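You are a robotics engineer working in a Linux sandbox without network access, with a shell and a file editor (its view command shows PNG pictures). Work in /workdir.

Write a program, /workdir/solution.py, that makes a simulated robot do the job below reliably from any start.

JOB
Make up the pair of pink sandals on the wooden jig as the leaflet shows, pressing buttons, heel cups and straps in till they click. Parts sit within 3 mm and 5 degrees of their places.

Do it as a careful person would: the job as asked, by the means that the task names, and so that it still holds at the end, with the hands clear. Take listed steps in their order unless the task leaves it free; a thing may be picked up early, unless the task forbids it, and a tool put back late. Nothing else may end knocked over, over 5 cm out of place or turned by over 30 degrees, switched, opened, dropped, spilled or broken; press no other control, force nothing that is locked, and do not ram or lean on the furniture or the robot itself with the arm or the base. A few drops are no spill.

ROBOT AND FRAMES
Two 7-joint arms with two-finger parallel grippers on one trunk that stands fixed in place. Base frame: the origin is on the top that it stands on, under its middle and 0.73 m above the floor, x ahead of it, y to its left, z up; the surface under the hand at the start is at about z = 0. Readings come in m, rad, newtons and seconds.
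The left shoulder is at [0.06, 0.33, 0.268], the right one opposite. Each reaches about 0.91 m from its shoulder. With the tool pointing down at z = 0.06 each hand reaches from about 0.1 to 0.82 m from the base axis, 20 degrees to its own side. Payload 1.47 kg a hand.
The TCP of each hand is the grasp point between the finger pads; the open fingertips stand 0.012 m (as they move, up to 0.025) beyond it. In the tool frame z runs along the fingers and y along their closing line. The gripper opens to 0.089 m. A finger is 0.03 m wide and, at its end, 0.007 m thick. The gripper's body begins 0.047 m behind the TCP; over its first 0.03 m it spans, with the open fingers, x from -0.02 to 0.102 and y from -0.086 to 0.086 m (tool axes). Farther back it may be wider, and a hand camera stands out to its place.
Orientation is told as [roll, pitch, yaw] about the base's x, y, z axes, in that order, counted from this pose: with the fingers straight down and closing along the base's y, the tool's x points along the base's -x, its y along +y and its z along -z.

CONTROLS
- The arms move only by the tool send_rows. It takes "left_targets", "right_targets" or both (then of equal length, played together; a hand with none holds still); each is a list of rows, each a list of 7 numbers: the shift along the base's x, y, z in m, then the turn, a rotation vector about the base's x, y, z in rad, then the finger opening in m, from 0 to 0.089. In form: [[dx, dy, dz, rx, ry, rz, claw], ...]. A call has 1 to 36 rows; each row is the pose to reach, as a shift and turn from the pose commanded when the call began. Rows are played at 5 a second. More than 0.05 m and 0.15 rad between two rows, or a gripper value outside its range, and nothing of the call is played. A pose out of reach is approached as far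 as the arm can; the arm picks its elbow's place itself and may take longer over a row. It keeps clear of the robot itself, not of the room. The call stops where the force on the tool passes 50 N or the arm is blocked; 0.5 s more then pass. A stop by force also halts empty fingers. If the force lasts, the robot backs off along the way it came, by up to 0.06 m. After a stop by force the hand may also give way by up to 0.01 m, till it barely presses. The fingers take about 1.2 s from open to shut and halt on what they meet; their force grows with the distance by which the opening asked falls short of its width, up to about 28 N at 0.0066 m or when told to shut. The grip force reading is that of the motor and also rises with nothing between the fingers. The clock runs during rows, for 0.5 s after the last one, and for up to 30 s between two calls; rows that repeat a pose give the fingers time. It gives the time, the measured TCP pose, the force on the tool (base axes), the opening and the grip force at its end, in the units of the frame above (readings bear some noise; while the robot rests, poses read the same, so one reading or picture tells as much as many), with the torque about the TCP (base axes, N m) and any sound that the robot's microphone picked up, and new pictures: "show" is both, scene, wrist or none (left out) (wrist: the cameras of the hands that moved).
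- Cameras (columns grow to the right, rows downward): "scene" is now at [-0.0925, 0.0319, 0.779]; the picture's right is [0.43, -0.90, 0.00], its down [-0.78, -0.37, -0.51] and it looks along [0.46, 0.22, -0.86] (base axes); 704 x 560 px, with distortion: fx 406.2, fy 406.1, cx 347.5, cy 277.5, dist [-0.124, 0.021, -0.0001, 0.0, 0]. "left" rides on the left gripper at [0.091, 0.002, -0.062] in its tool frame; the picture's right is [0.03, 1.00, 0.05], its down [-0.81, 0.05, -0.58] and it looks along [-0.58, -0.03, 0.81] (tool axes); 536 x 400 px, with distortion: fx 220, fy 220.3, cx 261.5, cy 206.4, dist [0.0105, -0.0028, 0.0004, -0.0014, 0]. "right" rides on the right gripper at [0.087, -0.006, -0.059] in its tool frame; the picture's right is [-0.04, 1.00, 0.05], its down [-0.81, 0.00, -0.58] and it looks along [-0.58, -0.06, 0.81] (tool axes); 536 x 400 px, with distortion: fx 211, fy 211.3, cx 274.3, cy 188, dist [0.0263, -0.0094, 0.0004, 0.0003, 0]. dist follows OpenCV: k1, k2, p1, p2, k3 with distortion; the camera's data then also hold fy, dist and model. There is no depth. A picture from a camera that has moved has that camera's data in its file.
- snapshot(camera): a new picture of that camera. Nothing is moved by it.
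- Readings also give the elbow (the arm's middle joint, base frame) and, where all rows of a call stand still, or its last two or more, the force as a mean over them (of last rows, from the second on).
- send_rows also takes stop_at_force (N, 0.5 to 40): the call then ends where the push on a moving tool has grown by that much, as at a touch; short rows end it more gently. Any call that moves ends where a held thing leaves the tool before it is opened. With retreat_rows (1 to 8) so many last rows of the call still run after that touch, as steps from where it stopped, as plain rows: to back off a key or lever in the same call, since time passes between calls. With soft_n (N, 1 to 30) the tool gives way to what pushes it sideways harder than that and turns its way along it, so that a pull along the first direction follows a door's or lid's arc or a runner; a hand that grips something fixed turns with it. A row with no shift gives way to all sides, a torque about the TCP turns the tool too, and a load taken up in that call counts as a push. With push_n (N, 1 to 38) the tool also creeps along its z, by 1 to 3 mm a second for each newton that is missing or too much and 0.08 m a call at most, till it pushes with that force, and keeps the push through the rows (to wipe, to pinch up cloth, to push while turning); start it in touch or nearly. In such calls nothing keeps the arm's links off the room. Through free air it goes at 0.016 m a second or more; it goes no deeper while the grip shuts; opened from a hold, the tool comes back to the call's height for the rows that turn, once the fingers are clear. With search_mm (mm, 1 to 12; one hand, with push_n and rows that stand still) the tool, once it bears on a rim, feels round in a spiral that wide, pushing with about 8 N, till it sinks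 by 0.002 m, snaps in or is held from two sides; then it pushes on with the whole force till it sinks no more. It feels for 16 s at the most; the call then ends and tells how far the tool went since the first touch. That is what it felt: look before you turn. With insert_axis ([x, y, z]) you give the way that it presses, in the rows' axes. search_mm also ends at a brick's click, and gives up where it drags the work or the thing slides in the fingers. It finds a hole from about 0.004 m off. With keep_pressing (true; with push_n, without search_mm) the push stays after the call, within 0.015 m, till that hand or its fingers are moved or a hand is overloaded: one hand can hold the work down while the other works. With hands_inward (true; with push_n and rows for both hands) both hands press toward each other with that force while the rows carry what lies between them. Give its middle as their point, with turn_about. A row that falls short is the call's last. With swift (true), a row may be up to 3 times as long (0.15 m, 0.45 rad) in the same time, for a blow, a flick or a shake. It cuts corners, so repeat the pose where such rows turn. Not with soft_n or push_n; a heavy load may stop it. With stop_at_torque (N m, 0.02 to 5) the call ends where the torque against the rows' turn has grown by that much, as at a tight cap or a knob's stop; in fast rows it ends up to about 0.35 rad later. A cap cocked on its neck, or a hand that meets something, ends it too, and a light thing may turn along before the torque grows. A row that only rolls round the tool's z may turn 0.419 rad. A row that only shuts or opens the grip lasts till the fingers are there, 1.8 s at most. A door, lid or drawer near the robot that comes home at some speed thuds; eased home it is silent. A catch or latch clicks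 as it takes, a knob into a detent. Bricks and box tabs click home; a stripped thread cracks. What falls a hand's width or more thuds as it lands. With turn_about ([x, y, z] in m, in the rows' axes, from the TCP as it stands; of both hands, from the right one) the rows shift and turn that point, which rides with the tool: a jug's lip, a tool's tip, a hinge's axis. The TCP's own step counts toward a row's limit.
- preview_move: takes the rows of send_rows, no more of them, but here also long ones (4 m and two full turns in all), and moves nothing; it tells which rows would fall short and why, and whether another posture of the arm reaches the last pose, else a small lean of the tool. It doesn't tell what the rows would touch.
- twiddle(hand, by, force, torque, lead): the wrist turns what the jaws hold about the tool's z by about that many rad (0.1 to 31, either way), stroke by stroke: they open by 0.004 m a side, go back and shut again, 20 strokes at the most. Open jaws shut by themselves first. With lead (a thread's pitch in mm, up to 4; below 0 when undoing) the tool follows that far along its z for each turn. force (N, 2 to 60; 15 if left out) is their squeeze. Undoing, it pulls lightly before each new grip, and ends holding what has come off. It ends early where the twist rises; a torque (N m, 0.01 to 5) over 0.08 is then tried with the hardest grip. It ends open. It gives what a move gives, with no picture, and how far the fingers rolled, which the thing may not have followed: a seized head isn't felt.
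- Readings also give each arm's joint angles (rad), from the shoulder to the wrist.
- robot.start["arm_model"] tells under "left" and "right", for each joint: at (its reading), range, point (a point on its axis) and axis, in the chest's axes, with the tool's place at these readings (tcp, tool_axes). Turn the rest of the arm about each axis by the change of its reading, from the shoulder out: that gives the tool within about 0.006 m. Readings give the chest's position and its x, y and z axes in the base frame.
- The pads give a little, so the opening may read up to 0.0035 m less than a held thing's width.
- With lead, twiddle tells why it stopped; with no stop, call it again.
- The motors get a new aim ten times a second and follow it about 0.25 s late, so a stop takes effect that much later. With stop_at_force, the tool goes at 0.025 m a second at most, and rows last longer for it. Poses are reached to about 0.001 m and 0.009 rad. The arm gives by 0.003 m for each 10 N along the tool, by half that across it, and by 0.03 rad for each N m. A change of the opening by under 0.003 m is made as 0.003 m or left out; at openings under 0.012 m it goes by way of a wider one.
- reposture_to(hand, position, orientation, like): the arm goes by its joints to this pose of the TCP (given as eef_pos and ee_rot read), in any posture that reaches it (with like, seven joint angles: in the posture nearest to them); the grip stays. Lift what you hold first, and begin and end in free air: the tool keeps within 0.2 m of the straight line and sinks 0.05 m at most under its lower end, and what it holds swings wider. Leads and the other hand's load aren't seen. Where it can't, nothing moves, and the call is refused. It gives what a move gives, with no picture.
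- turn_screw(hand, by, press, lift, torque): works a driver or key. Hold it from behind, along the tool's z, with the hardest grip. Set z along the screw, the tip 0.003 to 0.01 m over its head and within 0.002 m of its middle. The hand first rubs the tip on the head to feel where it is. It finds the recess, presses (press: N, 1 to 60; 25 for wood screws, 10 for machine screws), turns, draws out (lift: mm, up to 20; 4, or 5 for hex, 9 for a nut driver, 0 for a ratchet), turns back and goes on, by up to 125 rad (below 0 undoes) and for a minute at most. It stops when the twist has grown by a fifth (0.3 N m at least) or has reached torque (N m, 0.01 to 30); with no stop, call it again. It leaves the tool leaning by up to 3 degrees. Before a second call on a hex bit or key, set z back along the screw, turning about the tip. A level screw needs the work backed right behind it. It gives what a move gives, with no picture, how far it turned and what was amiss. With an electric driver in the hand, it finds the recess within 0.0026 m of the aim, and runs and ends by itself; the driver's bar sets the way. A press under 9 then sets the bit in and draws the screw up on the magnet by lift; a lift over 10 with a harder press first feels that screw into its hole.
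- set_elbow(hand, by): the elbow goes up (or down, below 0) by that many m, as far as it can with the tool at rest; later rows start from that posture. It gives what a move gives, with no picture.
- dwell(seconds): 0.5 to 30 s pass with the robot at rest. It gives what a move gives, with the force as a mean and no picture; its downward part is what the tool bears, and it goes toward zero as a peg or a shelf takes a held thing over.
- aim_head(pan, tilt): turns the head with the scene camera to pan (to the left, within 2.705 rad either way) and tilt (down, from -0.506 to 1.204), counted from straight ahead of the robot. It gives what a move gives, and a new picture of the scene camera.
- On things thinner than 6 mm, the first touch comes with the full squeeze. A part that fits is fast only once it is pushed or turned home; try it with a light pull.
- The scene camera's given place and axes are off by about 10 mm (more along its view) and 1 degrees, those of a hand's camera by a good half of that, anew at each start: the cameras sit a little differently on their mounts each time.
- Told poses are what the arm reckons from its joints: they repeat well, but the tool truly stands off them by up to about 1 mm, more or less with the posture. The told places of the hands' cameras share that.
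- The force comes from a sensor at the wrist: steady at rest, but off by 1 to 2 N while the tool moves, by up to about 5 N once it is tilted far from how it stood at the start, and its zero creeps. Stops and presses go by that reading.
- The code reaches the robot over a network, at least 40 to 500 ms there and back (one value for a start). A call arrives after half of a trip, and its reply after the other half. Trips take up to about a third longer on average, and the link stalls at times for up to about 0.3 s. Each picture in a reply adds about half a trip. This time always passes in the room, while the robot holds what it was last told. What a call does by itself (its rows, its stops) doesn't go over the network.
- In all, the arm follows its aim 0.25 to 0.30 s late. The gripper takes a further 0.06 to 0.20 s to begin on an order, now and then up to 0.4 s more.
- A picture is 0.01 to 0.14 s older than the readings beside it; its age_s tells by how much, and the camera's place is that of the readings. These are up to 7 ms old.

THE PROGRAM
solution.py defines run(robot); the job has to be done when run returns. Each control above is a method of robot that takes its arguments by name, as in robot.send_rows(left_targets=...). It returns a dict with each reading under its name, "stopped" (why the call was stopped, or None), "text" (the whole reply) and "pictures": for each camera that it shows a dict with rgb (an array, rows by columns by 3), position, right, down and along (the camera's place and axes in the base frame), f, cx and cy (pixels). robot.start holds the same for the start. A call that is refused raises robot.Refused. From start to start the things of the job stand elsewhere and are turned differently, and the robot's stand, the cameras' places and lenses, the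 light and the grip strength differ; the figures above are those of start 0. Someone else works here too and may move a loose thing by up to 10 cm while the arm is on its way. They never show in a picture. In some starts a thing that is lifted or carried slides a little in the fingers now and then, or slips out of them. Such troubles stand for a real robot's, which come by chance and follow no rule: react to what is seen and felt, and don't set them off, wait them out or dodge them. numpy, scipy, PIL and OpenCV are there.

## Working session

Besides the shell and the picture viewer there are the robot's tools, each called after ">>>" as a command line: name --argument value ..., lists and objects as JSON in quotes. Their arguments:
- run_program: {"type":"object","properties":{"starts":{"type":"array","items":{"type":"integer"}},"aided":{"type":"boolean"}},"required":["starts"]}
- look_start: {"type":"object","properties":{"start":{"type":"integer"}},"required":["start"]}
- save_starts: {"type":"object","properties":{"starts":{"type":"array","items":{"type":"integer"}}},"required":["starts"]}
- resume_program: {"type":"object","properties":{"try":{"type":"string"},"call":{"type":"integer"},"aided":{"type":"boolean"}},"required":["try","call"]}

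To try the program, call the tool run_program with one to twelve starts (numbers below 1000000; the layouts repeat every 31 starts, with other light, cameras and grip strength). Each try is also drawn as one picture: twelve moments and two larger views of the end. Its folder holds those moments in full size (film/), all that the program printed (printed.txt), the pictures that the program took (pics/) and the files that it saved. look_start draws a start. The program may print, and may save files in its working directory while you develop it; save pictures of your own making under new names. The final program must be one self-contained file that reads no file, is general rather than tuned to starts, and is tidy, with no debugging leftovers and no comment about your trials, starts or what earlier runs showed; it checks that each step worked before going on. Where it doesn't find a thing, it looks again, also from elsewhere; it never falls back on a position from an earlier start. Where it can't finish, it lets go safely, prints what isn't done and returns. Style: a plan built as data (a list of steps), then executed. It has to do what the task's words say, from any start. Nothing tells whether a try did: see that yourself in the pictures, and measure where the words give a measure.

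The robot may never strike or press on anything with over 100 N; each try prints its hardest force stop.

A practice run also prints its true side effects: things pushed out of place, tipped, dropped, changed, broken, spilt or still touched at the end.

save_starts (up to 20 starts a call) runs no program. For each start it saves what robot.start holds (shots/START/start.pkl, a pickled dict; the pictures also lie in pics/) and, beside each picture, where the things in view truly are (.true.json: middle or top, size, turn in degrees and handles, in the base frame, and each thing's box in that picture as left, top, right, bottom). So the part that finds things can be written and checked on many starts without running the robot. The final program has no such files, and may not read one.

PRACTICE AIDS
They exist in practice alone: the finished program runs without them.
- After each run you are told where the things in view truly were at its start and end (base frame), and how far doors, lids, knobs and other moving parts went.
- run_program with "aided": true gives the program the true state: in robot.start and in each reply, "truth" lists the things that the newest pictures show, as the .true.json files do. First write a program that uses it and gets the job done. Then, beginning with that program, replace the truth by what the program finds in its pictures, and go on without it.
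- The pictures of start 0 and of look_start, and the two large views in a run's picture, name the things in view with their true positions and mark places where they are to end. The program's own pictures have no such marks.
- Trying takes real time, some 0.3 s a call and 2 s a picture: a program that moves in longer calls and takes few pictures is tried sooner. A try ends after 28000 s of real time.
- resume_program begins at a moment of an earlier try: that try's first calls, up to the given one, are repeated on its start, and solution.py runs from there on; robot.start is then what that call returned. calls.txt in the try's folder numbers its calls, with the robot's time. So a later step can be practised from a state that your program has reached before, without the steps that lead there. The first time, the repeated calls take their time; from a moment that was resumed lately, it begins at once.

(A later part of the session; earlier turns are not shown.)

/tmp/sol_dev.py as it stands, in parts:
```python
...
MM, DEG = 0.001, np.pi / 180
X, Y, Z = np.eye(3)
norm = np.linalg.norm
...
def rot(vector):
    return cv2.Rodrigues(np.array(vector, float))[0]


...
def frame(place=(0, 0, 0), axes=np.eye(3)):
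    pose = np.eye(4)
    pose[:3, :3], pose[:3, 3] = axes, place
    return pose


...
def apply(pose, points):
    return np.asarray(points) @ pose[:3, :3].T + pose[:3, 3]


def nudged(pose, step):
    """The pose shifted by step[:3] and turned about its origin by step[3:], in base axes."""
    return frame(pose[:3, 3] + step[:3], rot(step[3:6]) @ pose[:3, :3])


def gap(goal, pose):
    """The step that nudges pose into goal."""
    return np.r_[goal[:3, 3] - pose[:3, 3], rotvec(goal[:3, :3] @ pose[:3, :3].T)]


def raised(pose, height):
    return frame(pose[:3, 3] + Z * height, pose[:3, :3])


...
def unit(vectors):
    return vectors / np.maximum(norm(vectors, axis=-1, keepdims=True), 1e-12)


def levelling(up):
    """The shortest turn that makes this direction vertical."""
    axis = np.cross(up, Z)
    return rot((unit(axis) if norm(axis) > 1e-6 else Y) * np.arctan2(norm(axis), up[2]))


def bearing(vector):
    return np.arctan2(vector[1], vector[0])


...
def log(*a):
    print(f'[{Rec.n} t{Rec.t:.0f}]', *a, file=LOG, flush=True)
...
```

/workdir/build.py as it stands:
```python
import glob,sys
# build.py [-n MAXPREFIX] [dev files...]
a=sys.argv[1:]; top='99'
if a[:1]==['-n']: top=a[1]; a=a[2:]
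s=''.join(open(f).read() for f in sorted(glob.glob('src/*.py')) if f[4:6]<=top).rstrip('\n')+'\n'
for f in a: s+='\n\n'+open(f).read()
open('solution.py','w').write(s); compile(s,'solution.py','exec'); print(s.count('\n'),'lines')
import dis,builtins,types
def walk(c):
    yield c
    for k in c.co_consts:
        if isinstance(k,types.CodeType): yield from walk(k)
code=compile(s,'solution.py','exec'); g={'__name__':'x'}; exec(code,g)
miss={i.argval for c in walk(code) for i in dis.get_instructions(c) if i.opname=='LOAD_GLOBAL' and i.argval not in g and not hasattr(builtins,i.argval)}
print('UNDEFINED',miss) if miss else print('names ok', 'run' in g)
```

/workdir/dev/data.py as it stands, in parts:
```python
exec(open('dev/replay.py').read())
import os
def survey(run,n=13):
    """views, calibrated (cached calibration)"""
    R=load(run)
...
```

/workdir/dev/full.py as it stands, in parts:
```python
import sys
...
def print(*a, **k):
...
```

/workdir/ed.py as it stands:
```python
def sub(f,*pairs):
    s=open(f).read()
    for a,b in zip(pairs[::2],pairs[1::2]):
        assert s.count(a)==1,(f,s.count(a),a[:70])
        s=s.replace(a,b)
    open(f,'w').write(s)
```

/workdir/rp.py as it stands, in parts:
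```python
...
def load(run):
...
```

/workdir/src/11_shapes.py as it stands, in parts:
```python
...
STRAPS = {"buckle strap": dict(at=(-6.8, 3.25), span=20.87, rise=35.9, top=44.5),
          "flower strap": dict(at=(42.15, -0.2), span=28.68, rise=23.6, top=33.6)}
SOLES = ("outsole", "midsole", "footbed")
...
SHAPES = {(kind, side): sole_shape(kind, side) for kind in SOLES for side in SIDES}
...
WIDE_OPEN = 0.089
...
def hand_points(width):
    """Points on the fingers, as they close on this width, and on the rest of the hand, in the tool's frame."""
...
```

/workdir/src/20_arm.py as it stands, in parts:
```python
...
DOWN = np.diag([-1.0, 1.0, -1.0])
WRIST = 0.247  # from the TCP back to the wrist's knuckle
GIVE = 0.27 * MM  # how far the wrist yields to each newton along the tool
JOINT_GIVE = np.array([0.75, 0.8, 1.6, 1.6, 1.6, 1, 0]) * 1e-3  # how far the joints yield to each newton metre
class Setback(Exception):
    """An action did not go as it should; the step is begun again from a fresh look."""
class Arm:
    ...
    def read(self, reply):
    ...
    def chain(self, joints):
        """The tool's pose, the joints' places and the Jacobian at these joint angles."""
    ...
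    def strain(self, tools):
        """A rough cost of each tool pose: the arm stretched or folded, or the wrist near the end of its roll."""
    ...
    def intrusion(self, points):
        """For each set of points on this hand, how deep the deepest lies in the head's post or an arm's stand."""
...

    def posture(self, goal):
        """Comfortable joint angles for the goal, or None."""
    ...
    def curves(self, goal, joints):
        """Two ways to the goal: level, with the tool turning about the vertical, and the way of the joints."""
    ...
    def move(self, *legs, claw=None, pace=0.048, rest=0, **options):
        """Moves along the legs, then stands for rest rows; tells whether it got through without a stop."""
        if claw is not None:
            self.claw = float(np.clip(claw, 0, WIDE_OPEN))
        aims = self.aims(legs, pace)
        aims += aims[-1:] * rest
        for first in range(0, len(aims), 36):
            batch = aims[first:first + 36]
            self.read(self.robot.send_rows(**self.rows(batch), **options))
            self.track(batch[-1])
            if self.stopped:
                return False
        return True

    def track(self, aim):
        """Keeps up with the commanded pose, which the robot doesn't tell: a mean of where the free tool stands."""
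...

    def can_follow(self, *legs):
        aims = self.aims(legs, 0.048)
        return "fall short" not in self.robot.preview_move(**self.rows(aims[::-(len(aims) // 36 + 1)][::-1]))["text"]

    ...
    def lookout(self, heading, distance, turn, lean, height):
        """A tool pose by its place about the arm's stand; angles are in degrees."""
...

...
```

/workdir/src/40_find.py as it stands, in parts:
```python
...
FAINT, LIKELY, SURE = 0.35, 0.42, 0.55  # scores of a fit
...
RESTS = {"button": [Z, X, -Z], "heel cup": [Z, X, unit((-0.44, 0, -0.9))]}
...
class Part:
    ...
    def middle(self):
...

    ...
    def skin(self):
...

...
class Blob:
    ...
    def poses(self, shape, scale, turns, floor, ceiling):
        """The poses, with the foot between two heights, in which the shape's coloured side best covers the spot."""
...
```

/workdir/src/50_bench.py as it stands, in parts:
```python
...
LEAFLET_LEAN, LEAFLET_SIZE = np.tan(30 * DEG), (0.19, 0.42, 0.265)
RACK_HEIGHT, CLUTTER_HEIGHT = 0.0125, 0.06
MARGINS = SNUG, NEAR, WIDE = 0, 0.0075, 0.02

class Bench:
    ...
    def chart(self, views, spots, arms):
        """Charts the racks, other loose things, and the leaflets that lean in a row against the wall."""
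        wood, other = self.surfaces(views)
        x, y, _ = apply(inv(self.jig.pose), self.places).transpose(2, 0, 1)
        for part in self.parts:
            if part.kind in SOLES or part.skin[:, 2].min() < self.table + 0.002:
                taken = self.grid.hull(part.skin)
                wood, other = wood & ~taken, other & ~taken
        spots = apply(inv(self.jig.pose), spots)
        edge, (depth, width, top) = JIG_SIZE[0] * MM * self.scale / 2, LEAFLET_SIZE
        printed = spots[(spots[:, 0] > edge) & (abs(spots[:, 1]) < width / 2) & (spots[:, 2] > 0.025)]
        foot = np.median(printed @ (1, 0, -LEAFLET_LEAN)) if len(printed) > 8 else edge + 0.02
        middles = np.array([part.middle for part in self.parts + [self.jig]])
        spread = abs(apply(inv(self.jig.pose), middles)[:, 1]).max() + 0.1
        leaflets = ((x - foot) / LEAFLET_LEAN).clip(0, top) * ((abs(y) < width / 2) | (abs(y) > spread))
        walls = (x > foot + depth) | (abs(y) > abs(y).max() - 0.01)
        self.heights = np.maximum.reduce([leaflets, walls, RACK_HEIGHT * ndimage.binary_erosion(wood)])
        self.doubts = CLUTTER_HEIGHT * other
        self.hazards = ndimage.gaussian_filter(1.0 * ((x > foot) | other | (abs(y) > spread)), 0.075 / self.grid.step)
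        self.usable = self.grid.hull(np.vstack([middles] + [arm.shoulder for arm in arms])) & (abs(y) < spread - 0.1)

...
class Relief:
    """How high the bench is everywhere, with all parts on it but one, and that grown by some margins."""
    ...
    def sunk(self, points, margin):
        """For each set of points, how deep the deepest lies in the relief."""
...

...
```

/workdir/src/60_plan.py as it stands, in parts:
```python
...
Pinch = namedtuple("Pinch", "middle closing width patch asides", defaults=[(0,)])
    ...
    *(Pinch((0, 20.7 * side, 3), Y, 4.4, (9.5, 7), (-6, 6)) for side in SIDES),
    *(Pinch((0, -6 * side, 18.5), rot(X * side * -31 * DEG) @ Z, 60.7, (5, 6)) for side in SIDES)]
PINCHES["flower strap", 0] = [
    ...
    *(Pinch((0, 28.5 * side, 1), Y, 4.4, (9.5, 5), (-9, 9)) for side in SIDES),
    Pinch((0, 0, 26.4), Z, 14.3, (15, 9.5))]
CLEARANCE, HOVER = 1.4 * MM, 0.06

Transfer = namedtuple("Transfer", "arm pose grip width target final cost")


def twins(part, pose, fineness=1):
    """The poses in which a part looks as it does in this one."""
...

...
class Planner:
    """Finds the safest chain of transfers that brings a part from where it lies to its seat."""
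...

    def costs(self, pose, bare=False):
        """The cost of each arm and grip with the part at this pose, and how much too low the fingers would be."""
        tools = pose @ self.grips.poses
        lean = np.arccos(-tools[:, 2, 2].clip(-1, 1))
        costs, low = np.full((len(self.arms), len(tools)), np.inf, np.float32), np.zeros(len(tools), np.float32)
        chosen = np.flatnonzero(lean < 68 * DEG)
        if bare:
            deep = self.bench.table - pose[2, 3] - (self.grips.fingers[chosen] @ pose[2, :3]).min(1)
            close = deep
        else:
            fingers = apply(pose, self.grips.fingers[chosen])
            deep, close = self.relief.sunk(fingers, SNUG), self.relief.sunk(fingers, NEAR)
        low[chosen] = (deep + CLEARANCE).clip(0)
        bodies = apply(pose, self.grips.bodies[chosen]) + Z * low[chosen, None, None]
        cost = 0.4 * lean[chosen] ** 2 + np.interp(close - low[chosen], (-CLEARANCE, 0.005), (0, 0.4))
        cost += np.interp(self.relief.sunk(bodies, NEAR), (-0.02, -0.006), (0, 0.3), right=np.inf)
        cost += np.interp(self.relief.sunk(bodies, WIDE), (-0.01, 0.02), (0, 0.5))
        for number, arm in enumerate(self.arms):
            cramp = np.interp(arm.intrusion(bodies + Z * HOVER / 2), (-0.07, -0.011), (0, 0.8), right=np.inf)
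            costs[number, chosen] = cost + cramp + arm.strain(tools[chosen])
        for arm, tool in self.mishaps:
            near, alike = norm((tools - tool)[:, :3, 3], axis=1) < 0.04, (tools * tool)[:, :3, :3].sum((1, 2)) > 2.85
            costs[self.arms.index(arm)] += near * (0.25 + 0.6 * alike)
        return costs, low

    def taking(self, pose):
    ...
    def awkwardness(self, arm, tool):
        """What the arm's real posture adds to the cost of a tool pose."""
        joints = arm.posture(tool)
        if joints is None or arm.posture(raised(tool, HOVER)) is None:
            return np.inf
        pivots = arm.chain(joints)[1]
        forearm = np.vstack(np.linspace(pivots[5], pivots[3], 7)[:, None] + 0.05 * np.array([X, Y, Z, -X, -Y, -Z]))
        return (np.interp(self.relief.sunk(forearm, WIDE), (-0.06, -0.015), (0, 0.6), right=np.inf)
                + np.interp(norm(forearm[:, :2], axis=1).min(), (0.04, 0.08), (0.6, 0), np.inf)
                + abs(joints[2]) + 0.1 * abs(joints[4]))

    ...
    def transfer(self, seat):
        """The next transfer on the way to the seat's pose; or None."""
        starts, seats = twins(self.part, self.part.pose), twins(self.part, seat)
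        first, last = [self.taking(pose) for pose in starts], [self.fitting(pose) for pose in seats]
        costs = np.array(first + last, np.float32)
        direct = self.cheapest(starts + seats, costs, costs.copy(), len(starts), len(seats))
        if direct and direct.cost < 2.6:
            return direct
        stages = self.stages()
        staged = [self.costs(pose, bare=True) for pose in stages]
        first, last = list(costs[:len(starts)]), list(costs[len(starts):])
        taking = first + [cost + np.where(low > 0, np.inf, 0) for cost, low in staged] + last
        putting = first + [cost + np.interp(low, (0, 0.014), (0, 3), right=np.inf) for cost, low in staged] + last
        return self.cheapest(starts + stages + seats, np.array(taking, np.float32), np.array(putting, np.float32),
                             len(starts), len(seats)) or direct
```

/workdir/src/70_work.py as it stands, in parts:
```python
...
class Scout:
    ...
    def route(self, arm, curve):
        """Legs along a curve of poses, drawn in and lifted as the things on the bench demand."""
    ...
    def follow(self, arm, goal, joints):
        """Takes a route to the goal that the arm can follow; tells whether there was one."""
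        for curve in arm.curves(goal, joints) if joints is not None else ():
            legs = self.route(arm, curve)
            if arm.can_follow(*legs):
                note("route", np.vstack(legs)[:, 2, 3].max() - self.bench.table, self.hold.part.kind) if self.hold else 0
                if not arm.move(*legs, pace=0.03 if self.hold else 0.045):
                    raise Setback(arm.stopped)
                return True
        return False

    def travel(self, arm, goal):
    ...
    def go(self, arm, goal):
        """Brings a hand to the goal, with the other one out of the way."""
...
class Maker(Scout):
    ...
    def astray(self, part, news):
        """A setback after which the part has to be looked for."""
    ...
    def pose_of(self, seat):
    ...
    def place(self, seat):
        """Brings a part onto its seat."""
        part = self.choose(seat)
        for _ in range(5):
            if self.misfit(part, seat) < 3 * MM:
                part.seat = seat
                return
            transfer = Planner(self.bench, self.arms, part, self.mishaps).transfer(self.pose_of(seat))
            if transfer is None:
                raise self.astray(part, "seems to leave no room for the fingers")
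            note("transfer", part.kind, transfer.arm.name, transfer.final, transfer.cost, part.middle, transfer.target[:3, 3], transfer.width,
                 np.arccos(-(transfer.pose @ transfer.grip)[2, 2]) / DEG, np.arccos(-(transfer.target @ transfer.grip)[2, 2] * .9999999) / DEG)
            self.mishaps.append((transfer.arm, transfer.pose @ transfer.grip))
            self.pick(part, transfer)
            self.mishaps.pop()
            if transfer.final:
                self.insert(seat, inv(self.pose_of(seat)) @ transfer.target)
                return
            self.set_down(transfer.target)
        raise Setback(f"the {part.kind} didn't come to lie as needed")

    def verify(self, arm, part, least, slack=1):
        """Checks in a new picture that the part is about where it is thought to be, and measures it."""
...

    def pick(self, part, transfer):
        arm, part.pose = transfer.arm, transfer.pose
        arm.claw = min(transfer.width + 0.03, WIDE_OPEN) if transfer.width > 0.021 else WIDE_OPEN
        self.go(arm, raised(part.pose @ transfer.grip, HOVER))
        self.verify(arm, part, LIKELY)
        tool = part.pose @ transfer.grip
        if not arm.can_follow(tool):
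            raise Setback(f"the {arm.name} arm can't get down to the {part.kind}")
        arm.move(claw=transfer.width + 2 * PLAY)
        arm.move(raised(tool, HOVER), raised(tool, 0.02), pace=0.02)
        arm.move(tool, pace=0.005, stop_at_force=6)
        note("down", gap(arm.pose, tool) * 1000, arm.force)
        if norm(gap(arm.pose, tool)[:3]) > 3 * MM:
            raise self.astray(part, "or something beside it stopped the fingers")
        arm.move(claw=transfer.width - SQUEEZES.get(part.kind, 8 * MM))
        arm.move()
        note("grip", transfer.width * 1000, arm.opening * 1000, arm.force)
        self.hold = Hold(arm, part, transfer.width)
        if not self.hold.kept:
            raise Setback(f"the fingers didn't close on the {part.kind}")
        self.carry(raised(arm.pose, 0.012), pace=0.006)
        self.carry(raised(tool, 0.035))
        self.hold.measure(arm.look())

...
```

```bash
cd /workdir && cp /tmp/stuck597.pkl dev/bench17.pkl; cp /tmp/stuck269.pkl dev/bench14.pkl; cat > t33.py <<'E'
# map of how many of 12 yaws have no first grip; usage: t33.py kind rest
exec(open('dev/data.py').read())
def note(*a,**k): pass
b,arms,p,seat,S=pickle.load(open('dev/bench17.pkl','rb'));b.parts=[q for q in b.parts if q.seat]+[p]
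for arg in sys.argv[1:]:
  kind=next(k for k in RESTS if k.startswith(arg[:3]));up=RESTS[kind][int(arg[3])];p.kind=kind;p.shape=SHAPES[kind,0];P=Planner(b,arms,p,[]);print(kind,up,len(P.grips.poses))
  for x in (.27,.24,.21,.17,.12):
    print('x',x,end=': ')
    for y in (.42,.37,.32,.29,.27,.255,.24):
      bad=0
      for yaw in np.arange(7,360,30)*DEG:
        turn=b.jig.pose[:3,:3]@rot(Z*yaw)@levelling(up);foot=np.r_[turn[:2]@p.shape.middle,(p.shape.solid@turn[2]).min()]*p.scale
        pose=frame(apply(b.jig.pose,(x,y,0))-foot,turn);ok=False
        for t in twins(p,pose)[:1]:
          c=P.taking(t)[0]+P.grips.costs
          seen=[]
          for g in np.argsort(c)[:np.isfinite(c).sum()]:
            R=P.grips.poses[g][:3,:3]
            if any((R*s).sum()>2.99 for s in seen): continue
            seen.append(R)
            if np.isfinite(P.awkwardness(arms[0],t@P.grips.poses[g])): ok=True;break
        bad+=not ok
      print('%2d'%bad,end=' ')
    print()
E
OMP_NUM_THREADS=1 python t33.py buc1 flo1 > /tmp/o1 & OMP_NUM_THREADS=1 python t33.py hee0; wait; cat /tmp/o1; python - <<'E'
import re,glob,pickle,numpy as np,rp
out=[]
for d in sorted(glob.glob('runs/0[23][24]_*')):
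    try: T=pickle.load(open(d+'/rec.pkl','rb'))[2]['truth']
    except Exception: continue
    s=open(d+'/log.txt').read();m=re.findall(r'transfer outsole \w+ True \S+ \[.*?\] \[(.*?)\]',s)
    if len(m)<2: continue
    a,b=[np.array(x.split(),float)[:2] for x in (m[0],m[-1])];c=(a+b)/2;Y=(a-b)/np.linalg.norm(a-b);X=np.array([Y[1],-Y[0]])
    o=[(k['name'][5:8],int((k['centre'][:2]-c)@X*100),int((k['centre'][:2]-c)@Y*100)) for k in T if 'pink' in k['name']]
    print(d[-3:],c.round(2),*[f'{n}{x},{y}' for n,x,y in o if x>11])
E
```

```text
heel cup [0. 0. 1.] 1632
x 0.27:  4  2  1  6  9 10 11 
x 0.24:  3  0  0  5  9  9 11 
x 0.21:  1  0  0  1  3  6  8 
x 0.17:  1  0  0  0  0  0  0 
x 0.12:  0  0  0  0  0  0  0 
buckle strap [1. 0. 0.] 2000
x 0.27:  8  1  1  6  9 11 11 
x 0.24:  4  0  1  4  9 10 11 
x 0.21:  3  0  0  1  3  8  8 
x 0.17:  0  0  0  0  0  0  1 
x 0.12:  1  7  0  0  0  0  0 
flower strap [1. 0. 0.] 1624
x 0.27:  9  7  7 10 10 10 11 
x 0.24:  8  6  5  8 10 10 11 
x 0.21:  8  4  4  5  5  9  9 
x 0.17:  7  2  0  2  0  0  3 
x 0.12:  6  1  0  0  0  0  0 
100 [0.4  0.42] flo13,30 hee18,-31 flo19,-40
120 [0.46 0.25] flo21,28 hee16,-33
t93 [0.45 0.37] flo21,30 buc17,-27 flo19,-37
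t94 [0.46 0.33] buc13,30 buc22,-26 flo22,-37
t95 [0.41 0.08] buc16,27 buc22,-33 flo14,-38
t97 [0.37 0.14] buc15,34 hee18,-26 flo17,-39
t98 [ 0.38 -0.02] hee24,37 buc16,28 hee15,-31 buc25,-36
t99 [0.4  0.38] flo17,29 hee16,-39 flo15,-27
102 [0.42 0.38] hee24,30 buc15,26 flo14,42 buc25,-27
103 [0.44 0.3 ] flo17,36 hee26,-32 flo27,-40
104 [0.48 0.35] hee22,-26 flo27,-37
106 [0.38 0.07] buc21,25 flo23,36 hee16,-26 flo13,-38
107 [0.36 0.05] hee19,30 buc24,-33
108 [0.43 0.37] buc24,30 hee19,-26 flo23,-38
109 [0.44 0.3 ] buc15,28 flo15,40 flo16,-44
110 [0.49 0.39] buc22,26 flo22,35 hee23,-36 buc23,-26
```

```bash
cd /workdir && python - <<'E'
exec(open('dev/data.py').read())
for k in STRAPS:
    P=SHAPES[k,0].solid[:,1:]/MM;D=norm(P[:,None]-P,axis=2);i,j=np.unravel_index(D.argmax(),D.shape);print(k,D.max(),P[i],P[j],(P[i]+P[j])/2,bearing(P[i]-P[j])/DEG)
    S=SHAPES[k,0].skin[:,1:]/MM;print([(w,S[abs(S[:,0])<w,1].min().round(1)) for w in (12,15,16.5)])
    print([(a,np.ptp(P@(np.cos(a*DEG),np.sin(a*DEG))).round(1)) for a in range(0,91,10)])
b,arms,p,seat,S=pickle.load(open('dev/bench14.pkl','rb'))
ims=[]
for f in ('14','17'):
    b=pickle.load(open(f'dev/bench{f}.pkl','rb'))[0];r=Relief(b)
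    im=cv2.applyColorMap((np.sqrt(r.levels[NEAR]/.3)*255).clip(0,255).astype(np.uint8),cv2.COLORMAP_JET)
    for y in (-.45,.45): im[:,int((y+1.1)/.0025)]=255
    ims.append(im[::-1,::-1][40:400,60:820])
cv2.imwrite('v/a.png',np.vstack(ims))
E
```

```text
buckle strap 60.712263176396256 [ 9.65 44.5 ] [-21.52  -7.6 ] [-5.93 18.45] 59.10907498933525
[(12, np.float64(28.9)), (15, np.float64(24.3)), (16.5, np.float64(20.6))]
[(0, np.float64(45.9)), (10, np.float64(47.3)), (20, np.float64(49.4)), (30, np.float64(53.0)), (40, np.float64(57.4)), (50, np.float64(59.9)), (60, np.float64(60.7)), (70, np.float64(59.6)), (80, np.float64(56.7)), (90, np.float64(52.1))]
flower strap 61.69232602266819 [30.22  7.2 ] [-30.33  -4.6 ] [-0.05  1.3 ] 11.029697430465339
[(12, np.float64(20.4)), (15, np.float64(19.5)), (16.5, np.float64(18.8))]
[(0, np.float64(61.6)), (10, np.float64(61.7)), (20, np.float64(61.3)), (30, np.float64(60.2)), (40, np.float64(57.9)), (50, np.float64(56.2)), (60, np.float64(54.4)), (70, np.float64(51.6)), (80, np.float64(47.1)), (90, np.float64(41.2))]
```

View /workdir/v/a.png

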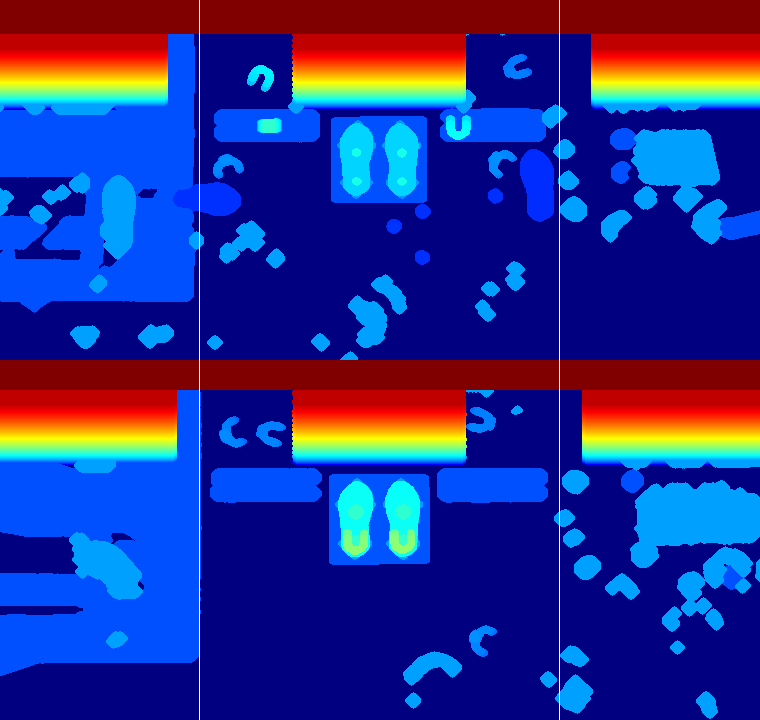

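```bash
cd /workdir && cp -r src /tmp/src_034 && python - <<'E'
from ed import sub
sub('src/50_bench.py',
'RACK_HEIGHT, CLUTTER_HEIGHT = 0.0125, 0.06','RACK_HEIGHT, CLUTTER_HEIGHT = 0.0125, 0.06\nRACK_REACH = 0.445  # the racks stand right beside the jig; wood farther aside is another bench',
'''        for part in self.parts:
            if part.kind in SOLES or''','''        wood, other = wood & (abs(y) < RACK_REACH), other | (wood & (abs(y) > RACK_REACH))
        for part in self.parts:
            if part.kind in SOLES or''')
sub('src/60_plan.py',
'''60.7, (5, 6)) for side in SIDES)]''','''60.7, (5, 6)) for side in SIDES),
    Pinch((0, 0, 34.2), Z, 20.6, (9.5, 9))]''',
'''    Pinch((0, 0, 26.4), Z, 14.3, (15, 9.5))]''','''    *(Pinch((0, -0.6 * side, 4.5), rot(X * side * 20 * DEG) @ Y, 61.3, (9.5, 5)) for side in SIDES),
    Pinch((0, 0, 26.4), Z, 14.3, (15, 9.5))]''',
'''    def costs(self, pose, bare=False):
        """The cost of each arm and grip with the part at this pose, and how much too low the fingers would be."""
        tools = pose @ self.grips.poses
        lean = np.arccos(-tools[:, 2, 2].clip(-1, 1))
        costs, low = np.full((len(self.arms), len(tools)), np.inf, np.float32), np.zeros(len(tools), np.float32)
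        chosen = np.flatnonzero(lean < 68 * DEG)
''','''    def hardship(self, tools, bodies):
        """For each arm, what speaks against each of these tool poses; bodies are the points of the hand in them."""
        cost = 0.4 * np.arccos(-tools[:, 2, 2].clip(-1, 1)) ** 2
        cost += np.interp(self.relief.sunk(bodies, NEAR), (-0.02, -0.006), (0, 0.3), right=np.inf)
        cost += np.interp(self.relief.sunk(bodies, WIDE), (-0.01, 0.02), (0, 0.5))
        costs = [cost + np.interp(arm.intrusion(bodies + Z * HOVER / 2), (-0.07, -0.011), (0, 0.8), right=np.inf)
                 + arm.strain(tools) for arm in self.arms]
        for arm, tool in self.mishaps:
            near, alike = norm((tools - tool)[:, :3, 3], axis=1) < 0.04, (tools * tool)[:, :3, :3].sum((1, 2)) > 2.85
            costs[self.arms.index(arm)] += near * (0.25 + 0.6 * alike)
        return np.array(costs)

    def costs(self, pose, bare=False):
        """The cost of each arm and grip with the part at this pose, and how much too low the fingers would be."""
        tools = pose @ self.grips.poses
        costs, low = np.full((len(self.arms), len(tools)), np.inf, np.float32), np.zeros(len(tools), np.float32)
        chosen = np.flatnonzero(tools[:, 2, 2] < -np.cos(68 * DEG))
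''',
'''        cost = 0.4 * lean[chosen] ** 2 + np.interp(close - low[chosen], (-CLEARANCE, 0.005), (0, 0.4))
        cost += np.interp(self.relief.sunk(bodies, NEAR), (-0.02, -0.006), (0, 0.3), right=np.inf)
        cost += np.interp(self.relief.sunk(bodies, WIDE), (-0.01, 0.02), (0, 0.5))
        for number, arm in enumerate(self.arms):
            cramp = np.interp(arm.intrusion(bodies + Z * HOVER / 2), (-0.07, -0.011), (0, 0.8), right=np.inf)
            costs[number, chosen] = cost + cramp + arm.strain(tools[chosen])
        for arm, tool in self.mishaps:
            near, alike = norm((tools - tool)[:, :3, 3], axis=1) < 0.04, (tools * tool)[:, :3, :3].sum((1, 2)) > 2.85
            costs[self.arms.index(arm)] += near * (0.25 + 0.6 * alike)
        return costs, low
''','''        costs[:, chosen] = self.hardship(tools[chosen], bodies)
        costs[:, chosen] += np.interp(close - low[chosen], (-CLEARANCE, 0.005), (0, 0.4))
        return costs, low
''',
'''                             len(starts), len(seats)) or direct
''','''                             len(starts), len(seats)) or direct

    def strokes(self, way, length):
        """The strokes of the closed fingers that push the part so far this way, from behind or from its hollow."""
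        part, whole, (fingers, body) = self.part, Relief(self.bench), hand_points(0)
        turns = np.array([rot(Z * heading * DEG) @ rot(Y * lean * DEG) @ rot(Z * roll * DEG) @ DOWN
                          for heading in range(0, 360, 20) for lean in (5, 25, 45) for roll in range(0, 360, 45)])
        tips = fingers @ turns.swapaxes(1, 2)
        lowest = tips[np.arange(len(tips)), tips[..., 2].argmin(1)]
        rear = ((part.middle - part.skin) @ way)[abs((part.middle - part.skin) @ np.cross(Z, way)) < 0.025].max()
        for back, lift in itertools.product((0, rear + 0.012, rear + 0.025), (2 * CLEARANCE, 0.009)):
            tools = np.array([frame(-tip, turn) for tip, turn in zip(lowest, turns)])
            tools[:, :3, 3] += np.r_[part.middle[:2], part.skin[:, 2].min() + lift] - back * way
            shift = (back + length) * way
            poses = [frame(share * shift) @ tools for share in (0, 0.5, 1)]
            tips, bodies = ([points @ pose[:, :3, :3].swapaxes(1, 2) + pose[:, None, :3, 3] for pose in poses]
                            for points in (fingers, body))
            clear = (whole.sunk(tips[0], SNUG) < 0) & (self.relief.sunk(np.hstack(tips), SNUG) < -CLEARANCE)
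            costs = np.max(list(map(self.hardship, poses, bodies)), 0) + 40 * lift
            for arm, number in np.argwhere(clear & np.isfinite(costs)):
                yield Stroke(self.arms[arm], tools[number], poses[-1][number], costs[arm, number])

    def stroke(self):
        """The best stroke that slides the part to where it is easier to take, however it turns; or None."""
        strokes = []
        for heading, length in itertools.product(np.arange(0, 360, 30) * DEG, (0.03, 0.06)):
            way = rot(Z * heading) @ X
            if self.relief.sunk(np.vstack([self.part.skin + share * length * way for share in (.5, 1)]), SNUG) < 0.005:
                onward = np.mean([min(self.taking(nudged(self.part.pose, np.r_[length * way, 0, 0, yaw])).min(), 4)
                                  for yaw in (-0.6, 0, 0.6)])
                strokes += [stroke._replace(cost=stroke.cost + onward) for stroke in self.strokes(way, length)]
        return next((stroke for stroke in sorted(strokes, key=lambda stroke: stroke.cost)[:200]
                     if self.awkwardness(stroke.arm, stroke.first) + self.awkwardness(stroke.arm, stroke.last) < 1.5), None)
''',
'''Transfer = namedtuple("Transfer", "arm pose grip width target final cost")
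''','''Transfer = namedtuple("Transfer", "arm pose grip width target final cost")
Stroke = namedtuple("Stroke", "arm first last cost")
''')
E
python build.py dev/rec.py dev/full.py;OMP_NUM_THREADS=1 python t33.py buc1 > /tmp/o1 & OMP_NUM_THREADS=1 python t33.py flo1; wait; cat /tmp/o1
```

```text
1935 lines
names ok True
flower strap [1. 0. 0.] 1920
x 0.27:  9  7  7  9 10 10 11 
x 0.24:  7  6  4  8  9 10 11 
x 0.21:  7  4  4  4  5  8  9 
x 0.17:  5  2  0  0  0  0  3 
x 0.12:  5  1  0  0  0  0  0 
buckle strap [1. 0. 0.] 2000
x 0.27:  8  1  1  6  9 11 11 
x 0.24:  4  0  1  4  9 10 11 
x 0.21:  3  0  0  1  3  8  8 
x 0.17:  0  0  0  0  0  0  1 
x 0.12:  1  7  0  0  0  0  0 
```

```bash
cd /workdir && python - <<'E'
from ed import sub
sub('src/60_plan.py','Pinch((0, 0, 34.2), Z, 20.6, (9.5, 9))','Pinch((0, 0, 32.5), Z, 24, (9.5, 9))')
E
cat > t34.py <<'E'
exec(open('dev/data.py').read())
def note(*a,**k): pass
b,arms,p,seat,S=pickle.load(open('dev/bench17.pkl','rb'))
def lean(T): return round(np.arccos(-T[2,2].clip(-1,1))/DEG)
def show(P):
    t=time.time();s=P.stroke()
    print(' stroke %.1fs'%(time.time()-t),s and (s.arm.name,lean(s.first),round(s.cost,1),((s.first[:3,3]-P.part.middle)@b.jig.pose[:3,:3]*1000).round(),((s.last-s.first)[:3,3]@b.jig.pose[:3,:3]*1000).round()))
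for q in b.parts:
    if q.kind in STRAPS:
        P=Planner(b,arms,q,[]);t=time.time();m=P.transfer(seat);print(q.kind,q.middle,len(P.grips.poses),'%.1fs'%(time.time()-t),m and (lean(m.pose@m.grip),m.width,m.cost));show(P)
b.parts=[q for q in b.parts if q.seat]+[p];kind=p.kind='flower strap';p.shape=SHAPES[kind,0]
for x,y,yaw in((.27,.42,0),(.27,.37,1),(.27,.26,2),(.27,.245,3),(.24,.245,4),(.21,.245,5),(.24,.42,2)):
    turn=b.jig.pose[:3,:3]@rot(Z*yaw)@levelling(X);foot=np.r_[turn[:2]@p.shape.middle,(p.shape.solid@turn[2]).min()]*p.scale
    p.pose=frame(apply(b.jig.pose,(x,y,0))-foot,turn);print(x,y,end='');show(Planner(b,arms,p,[]))
E
OMP_NUM_THREADS=1 python t33.py buc1 > /tmp/o1 & OMP_NUM_THREADS=1 timeout 500 python -u t34.py; wait; cat /tmp/o1
```

```text
buckle strap [0.68 0.09 0.01] 2012 6.2s (30, np.float64(0.04495461382653901), np.float64(4.139813451630604))
 stroke 4.6s ('right', 45, np.float64(0.6), array([-3., -3., 30.]), array([-45., -40.,   0.]))
flower strap [0.77 0.71 0.01] 1920 5.8s None
 stroke 7.3s ('left', 45, np.float64(1.2), array([15., 28., 20.]), array([-74., -65.,   0.]))
flower strap [0.14 0.2  0.01] 1920 5.9s (2, np.float64(0.004347259359049926), np.float64(6.583820269899148))
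 stroke 7.7s ('left', 45, np.float64(0.7), array([  6., -16.,  25.]), array([ 57., -19.,  -0.]))
buckle strap [0.75 0.61 0.01] 2012 6.0s None
 stroke 6.2s ('left', 25, np.float64(0.9), array([38.,  3., 20.]), array([-91.,  31.,   0.]))
0.27 0.42 stroke 3.4s None
0.27 0.37 stroke 5.0s ('left', 45, np.float64(2.6), array([-4., -0., 29.]), array([-45., -40.,   0.]))
0.27 0.26 stroke 5.0s ('left', 45, np.float64(1.4), array([-6., 16., 25.]), array([-59., -12.,   0.]))
0.27 0.245 stroke 3.5s ('left', 45, np.float64(3.8), array([-46.,   8.,  18.]), array([69., 14., -0.]))
0.24 0.245 stroke 3.8s ('left', 45, np.float64(1.5), array([36.,  5., 25.]), array([-93.,  31.,   0.]))
0.21 0.245 stroke 4.5s ('left', 45, np.float64(1.5), array([39.,  1., 25.]), array([-102.,   34.,    0.]))
0.24 0.42 stroke 3.9s ('left', 45, np.float64(3.7), array([-12.,   7.,  20.]), array([-45., -40.,   0.]))
buckle strap [1. 0. 0.] 2012
x 0.27:  8  1  1  6  9 11 11 
x 0.24:  4  0  1  4  9 10 11 
x 0.21:  3  0  0  1  3  8  8 
x 0.17:  0  0  0  0  0  0  1 
x 0.12:  1  7  0  0  0  0  0 
```

```bash
cd /workdir && python - <<'E'
from ed import sub
s=open('src/60_plan.py').read();a=s.index('    def strokes(self');s=s[:a]+'''    def strokes(self, way, length):
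        """The strokes of the closed fingers that push the part so far this way, from behind or from its hollow."""
        part, (fingers, body) = self.part, hand_points(0)
        turns = np.array([rot(Z * heading * DEG) @ rot(Y * lean * DEG) @ rot(Z * roll * DEG) @ DOWN for heading, lean, roll
                          in itertools.product(range(0, 360, 20), (5, 20, 35, 50), range(0, 360, 45))])
        tools = np.array([frame(-turn @ fingers[(fingers @ turn[2]).argmin()], turn) for turn in turns])
        rear = ((part.middle - part.skin) @ way)[abs((part.middle - part.skin) @ np.cross(Z, way)) < 0.025].max()
        for back in (0, rear + 0.01, rear + 0.025):
            start = np.r_[part.middle[:2], part.skin[:, 2].min() + 2 * CLEARANCE] - back * way
            poses = [frame(start + share * (back + length) * way) @ tools for share in (0, 0.5, 1)]
            tips, bodies = ([points @ turns.swapaxes(1, 2) + pose[:, None, :3, 3] for pose in poses]
                            for points in (fingers, body))
            aside = abs((poses[0] @ (0, 0, 0.02, 1))[:, :3] @ np.cross(Z, way) - part.middle @ np.cross(Z, way))
            costs = np.max(list(map(self.hardship, poses, bodies)), 0) + 3 * turns[:, 2, 2] + 40 * aside
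            for arm, number in np.argwhere(np.isfinite(costs) & (self.relief.sunk(np.hstack(tips), SNUG) < 0)):
                yield Stroke(self.arms[arm], poses[0][number], poses[-1][number], costs[arm, number])

    def stroke(self):
        """The best stroke that slides the part to where it is easier to take, however it turns; or None."""
        part, whole, fingers, strokes = self.part, Relief(self.bench), hand_points(0)[0], []
        for heading, length in itertools.product(np.arange(0, 360, 30) * DEG, (0.03, 0.06)):
            way = rot(Z * heading) @ X
            if self.relief.sunk(np.vstack([part.skin + share * length * way for share in (0.5, 1)]), SNUG) < 0.005:
                onward = np.mean([min(self.taking(nudged(part.pose, np.r_[length * way, 0, 0, yaw])).min(), 4)
                                  for yaw in (-0.6, 0, 0.6)])
                strokes += [stroke._replace(cost=stroke.cost + onward) for stroke in self.strokes(way, length)]
        strokes = (stroke for stroke in sorted(strokes, key=lambda stroke: stroke.cost)
                   if whole.sunk(apply(stroke.first, fingers), NEAR) < 0)
        return next((stroke for stroke in itertools.islice(strokes, 200)
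                     if max(self.awkwardness(stroke.arm, tool) for tool in (stroke.first, stroke.last)) < 0.8), None)


'''
open('src/60_plan.py','w').write(s)
sub('src/60_plan.py',''' for side in SIDES),
    Pinch((0, 0, 32.5), Z, 24, (9.5, 9))]''',' for side in SIDES)]',
'''    *(Pinch((0, -0.6 * side, 4.5), rot(X * side * 20 * DEG) @ Y, 61.3, (9.5, 5)) for side in SIDES),
''','',
'''        pivots = arm.chain(joints)[1]
        forearm''','''        pivots = arm.chain(joints)[1]
        forearm''')
sub('src/20_arm.py',
'''        aims = self.aims(legs, pace)
        aims += aims[-1:] * rest
        for first''','''        aims = self.aims(legs, pace)
        return self.play(aims + aims[-1:] * rest, **options)

    def play(self, aims, **options):
        for first''',
'''    def can_follow(self''','''    def sag(self, joints):
        """How far the elbow is below the highest place that it could swing to."""
        pivots = self.chain(joints)[1] - self.shoulder
        line = unit(pivots[5])
        spoke = pivots[3] - line * (pivots[3] @ line)
        return norm(spoke) * norm(line[:2]) - spoke[2]

    def raise_elbow(self):
        if (sag := self.sag(self.joints)) > SAG / 2:
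            self.read(self.robot.set_elbow(hand=self.name, by=float(sag)))
            self.track(self.aim)

    def cruise(self, legs, pace):
        """Goes along the legs till the elbow, which drifts on the way, needs raising; tells whether it arrived."""
        aims, joints, count = self.aims(legs, pace), self.joints, 0
        while count < len(aims) and self.sag(joints) < self.sag(self.joints) + SAG:
            for _ in range(2):
                tool, _, jacobian = self.chain(joints)
                joints = joints + np.linalg.pinv(jacobian, 1e-3) @ gap(aims[count], tool)
            count += 1
        if not self.play(aims[:count]):
            raise Setback(self.stopped)
        return count == len(aims)

    def can_follow(self''',
'''GIVE = 0.27 * MM''','''SAG = 0.05  # how far the elbow may sink on the way
GIVE = 0.27 * MM''')
sub('src/70_work.py',
'''        for curve in arm.curves(goal, joints) if joints is not None else ():
            legs = self.route(arm, curve)
            if arm.can_follow(*legs):
                note("route", np.vstack(legs)[:, 2, 3].max() - self.bench.table, self.hold.part.kind) if self.hold else 0
                if not arm.move(*legs, pace=0.03 if self.hold else 0.045):
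                    raise Setback(arm.stopped)
                return True
        return False
''','''        for _ in range(8 * (joints is not None)):
            arm.raise_elbow()
            routes = (self.route(arm, curve) for curve in arm.curves(goal, joints))
            if not (legs := next((legs for legs in routes if arm.can_follow(*legs)), None)):
                break
            note("route", np.vstack(legs)[:, 2, 3].max(), self.hold and self.hold.part.kind, arm.sag(arm.joints))
            if arm.cruise(legs, 0.03 if self.hold else 0.045):
                return True
        return False
''',
'''            transfer = Planner(self.bench, self.arms, part, self.mishaps).transfer(self.pose_of(seat))
            if transfer is None:
                raise self.astray(part, "seems to leave no room for the fingers")
''','''            planner = Planner(self.bench, self.arms, part, self.mishaps)
            if not (transfer := planner.transfer(self.pose_of(seat))):
                if stroke := planner.stroke():
                    self.slide(part, stroke)
                raise self.astray(part, "left no room for a grip")
''',
'''    def pick(self, part, transfer):''','''    def slide(self, part, stroke):
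        """Pushes the part gently over the bench with the closed fingers."""
        arm, first, last, _ = stroke
        self.mishaps.append((arm, first))
        arm.claw = WIDE_OPEN / 2
        self.go(arm, raised(first, HOVER))
        self.verify(arm, part, LIKELY)
        arm.move(claw=0)
        arm.move(first, last, pace=0.005, stop_at_force=5)
        note("! stroke", first[:3, 3], last[:3, 3], arm.pose[:3, 3], first[2, 2], arm.force)
        part.pose = nudged(part.pose, gap(arm.pose, first) * (.5, .5, 0, 0, 0, 0))
        arm.move(nudged(arm.pose, 0.1 * gap(first, arm.pose)), raised(arm.pose, HOVER), pace=0.01)

    def pick(self, part, transfer):''')
E
python build.py dev/rec.py dev/full.py; OMP_NUM_THREADS=1 timeout 500 python -u t34.py & cat > t35.py <<'E'
exec(open('dev/data.py').read())
D=pickle.load(open('/tmp/moves.pkl','rb'))
S=np.array([a.sag(q1) for a,q0,aims,q1,run,n in D if len(aims)>6]);print(np.percentile(S,[0,10,25,50,75,90,99,100]).round(3).tolist())
a=D[0][0];print([round(a.sag(a.posture(a.lookout(0,d,t,l,z))),3) for d,t,l,z in((.36,90,0,.32),(.5,90,45,.05),(.3,90,60,.05),(.3,0,0,.05),(.6,90,30,.05))])
E
OMP_NUM_THREADS=1 python t35.py; wait
```

```text
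1975 lines
names ok True
[0.0, 0.0, 0.001, 0.008, 0.039, 0.105, 0.188, 0.368]
[np.float64(0.0), np.float64(0.0), np.float64(0.0), np.float64(0.001), np.float64(0.0)]
buckle strap [0.68 0.09 0.01] 2000 6.0s (30, np.float64(0.04495461382653901), np.float64(4.139813451630604))
 stroke 3.3s ('right', 35, np.float64(0.1), array([-61.,  12.,  20.]), array([ 75., -25.,  -0.]))
flower strap [0.77 0.71 0.01] 1624 4.9s None
 stroke 5.0s ('left', 50, np.float64(-0.3), array([24., 40., 20.]), array([-83., -73.,   0.]))
flower strap [0.14 0.2  0.01] 1624 5.0s (2, np.float64(0.004347259359049926), np.float64(6.583820269899148))
 stroke 5.0s ('left', 35, np.float64(-1.5), array([-42., -45.,  20.]), array([87., 77., -0.]))
buckle strap [0.75 0.61 0.01] 2000 5.6s None
 stroke 4.2s ('left', 20, np.float64(-1.1), array([39., 23., 20.]), array([-74., -15.,   0.]))
0.27 0.42 stroke 2.4s None
0.27 0.37 stroke 3.4s ('left', 50, np.float64(2.0), array([-26.,  51.,  18.]), array([ 15., -73.,  -0.]))
0.27 0.26 stroke 3.4s ('left', 50, np.float64(3.0), array([-70.,   1.,  18.]), array([86., 17., -0.]))
0.27 0.245 stroke 2.4s ('left', 35, np.float64(2.1), array([-54.,   5.,  19.]), array([82., 16., -0.]))
0.24 0.245 stroke 2.5s None
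0.21 0.245 stroke 3.0s ('left', 35, np.float64(0.2), array([54., 26., 19.]), array([-114.,  -23.,    0.]))
0.24 0.42 stroke 2.6s None
```

```bash
cd /workdir && python build.py dev/rec.py dev/full.py && grep -n "def slide\|def cruise\|def stroke" solution.py
```

```text
1975 lines
names ok True
487:    def cruise(self, legs, pace):
1402:    def strokes(self, way, length):
1419:    def stroke(self):
1713:    def slide(self, part, stroke):
```

>>> run_program --starts '[141,138]' --aided true

```text
start 141: the program ran to its end; ended at 1262 s after 1015 calls; force stops 0; side effects: none; picture: runs/035_start141/film.png
truly, at the start (base frame, m): left black outsole middle [0.448, 0.567, 0.017], turned -8.0 degrees; left cork midsole middle [0.507, 0.767, 0.006], turned 168.0 degrees; left cream footbed middle [0.391, 0.67, 0.004], turned 4.0 degrees; right black outsole middle [0.384, 0.212, 0.017], turned -15.0 degrees; right cork midsole middle [0.37, 0.115, 0.006], turned -18.0 degrees; right cream footbed middle [0.255, 0.01, 0.004], turned -5.0 degrees; teal cushion button middle [0.245, 0.344, 0.004], turned -2.0 degrees; teal cushion button middle [0.268, 0.566, 0.004], turned 29.0 degrees; pink heel cup middle [0.603, 0.561, 0.024], turned -11.0 degrees; pink buckle strap middle [0.752, 0.612, 0.008], turned -27.0 degrees; pink flower strap middle [0.771, 0.707, 0.009], turned -82.0 degrees; teal cushion button middle [0.321, 0.408, 0.004], turned -120.0 degrees; teal cushion button middle [0.237, 0.439, 0.004], turned 74.0 degrees; pink heel cup middle [0.659, -0.004, 0.02], turned -1.0 degrees; pink buckle strap middle [0.677, 0.087, 0.008], turned 152.0 degrees; pink flower strap middle [0.143, 0.198, 0.009], turned -124.0 degrees
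truly, at the end (base frame, m): left black outsole middle [0.498, 0.445, 0.031], turned -12.0 degrees; left cork midsole middle [0.499, 0.445, 0.028], turned -12.0 degrees; left cream footbed middle [0.498, 0.445, 0.039], turned -12.0 degrees; right black outsole middle [0.474, 0.329, 0.031], turned -11.0 degrees; right cork midsole middle [0.474, 0.33, 0.028], turned -11.0 degrees; right cream footbed middle [0.474, 0.329, 0.039], turned -11.0 degrees; teal cushion button middle [0.442, 0.457, 0.049], turned 102.0 degrees; pink heel cup middle [0.442, 0.457, 0.057], turned -12.0 degrees; pink buckle strap middle [0.492, 0.449, 0.062], turned 168.0 degrees; pink flower strap middle [0.538, 0.436, 0.057], turned -12.0 degrees; teal cushion button middle [0.492, 0.325, 0.049], turned -154.0 degrees; teal cushion button middle [0.516, 0.442, 0.049], turned -135.0 degrees; pink heel cup middle [0.417, 0.34, 0.057], turned -12.0 degrees; pink buckle strap middle [0.466, 0.327, 0.062], turned 169.0 degrees; pink flower strap middle [0.514, 0.321, 0.057], turned -11.0 degrees; finisher leaflet middle [0.56, -0.429, 0.126], turned -101.0 degrees
Both sandals are made up.

start 138: the program ran to its end; ended at 1932 s after 1166 calls; force stops 0; side effects: none; picture: runs/035_start138/film.png
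truly, at the start (base frame, m): left black outsole middle [0.196, 0.169, 0.011], turned 12.0 degrees; left cork midsole middle [0.279, 0.322, 0.0], turned -1.0 degrees; left cream footbed middle [0.208, 0.464, -0.002], turned -83.0 degrees; right black outsole middle [0.343, -0.171, 0.011], turned 8.0 degrees; right cork midsole middle [0.14, -0.192, 0.0], turned 23.0 degrees; right cream footbed middle [0.358, -0.357, -0.002], turned 14.0 degrees; teal cushion button middle [0.316, -0.256, -0.002], turned 81.0 degrees; teal cushion button middle [0.207, -0.015, -0.002], turned -95.0 degrees; pink heel cup middle [0.53, 0.365, 0.013], turned 164.0 degrees; pink buckle strap middle [0.413, 0.329, 0.022], turned 8.0 degrees; pink flower strap middle [0.3, 0.42, 0.003], turned -158.0 degrees; teal cushion button middle [0.14, -0.096, -0.002], turned 76.0 degrees; teal cushion button middle [0.252, -0.081, -0.002], turned 117.0 degrees; pink heel cup middle [0.473, -0.14, 0.017], turned 8.0 degrees; pink buckle strap middle [0.64, -0.263, 0.002], turned 25.0 degrees; pink flower strap middle [0.403, -0.255, 0.003], turned -123.0 degrees
truly, at the end (base frame, m): left black outsole middle [0.36, 0.099, 0.024], turned 8.0 degrees; left cork midsole middle [0.36, 0.099, 0.021], turned 8.0 degrees; left cream footbed middle [0.359, 0.099, 0.032], turned 8.0 degrees; right black outsole middle [0.373, -0.012, 0.024], turned 8.0 degrees; right cork midsole middle [0.374, -0.012, 0.021], turned 9.0 degrees; right cream footbed middle [0.374, -0.012, 0.032], turned 9.0 degrees; teal cushion button middle [0.319, -0.021, 0.041], turned 59.0 degrees; teal cushion button middle [0.305, 0.092, 0.041], turned -98.0 degrees; pink heel cup middle [0.305, 0.093, 0.049], turned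 8.0 degrees; pink buckle strap middle [0.352, 0.101, 0.054], turned -172.0 degrees; pink flower strap middle [0.399, 0.105, 0.048], turned 8.0 degrees; teal cushion button middle [0.39, -0.01, 0.041], turned 174.0 degrees; teal cushion button middle [0.376, 0.102, 0.041], turned -2.0 degrees; pink heel cup middle [0.32, -0.021, 0.049], turned 9.0 degrees; pink buckle strap middle [0.367, -0.016, 0.054], turned 9.0 degrees; pink flower strap middle [0.413, -0.006, 0.048], turned 9.0 degrees
Both sandals are made up.
```

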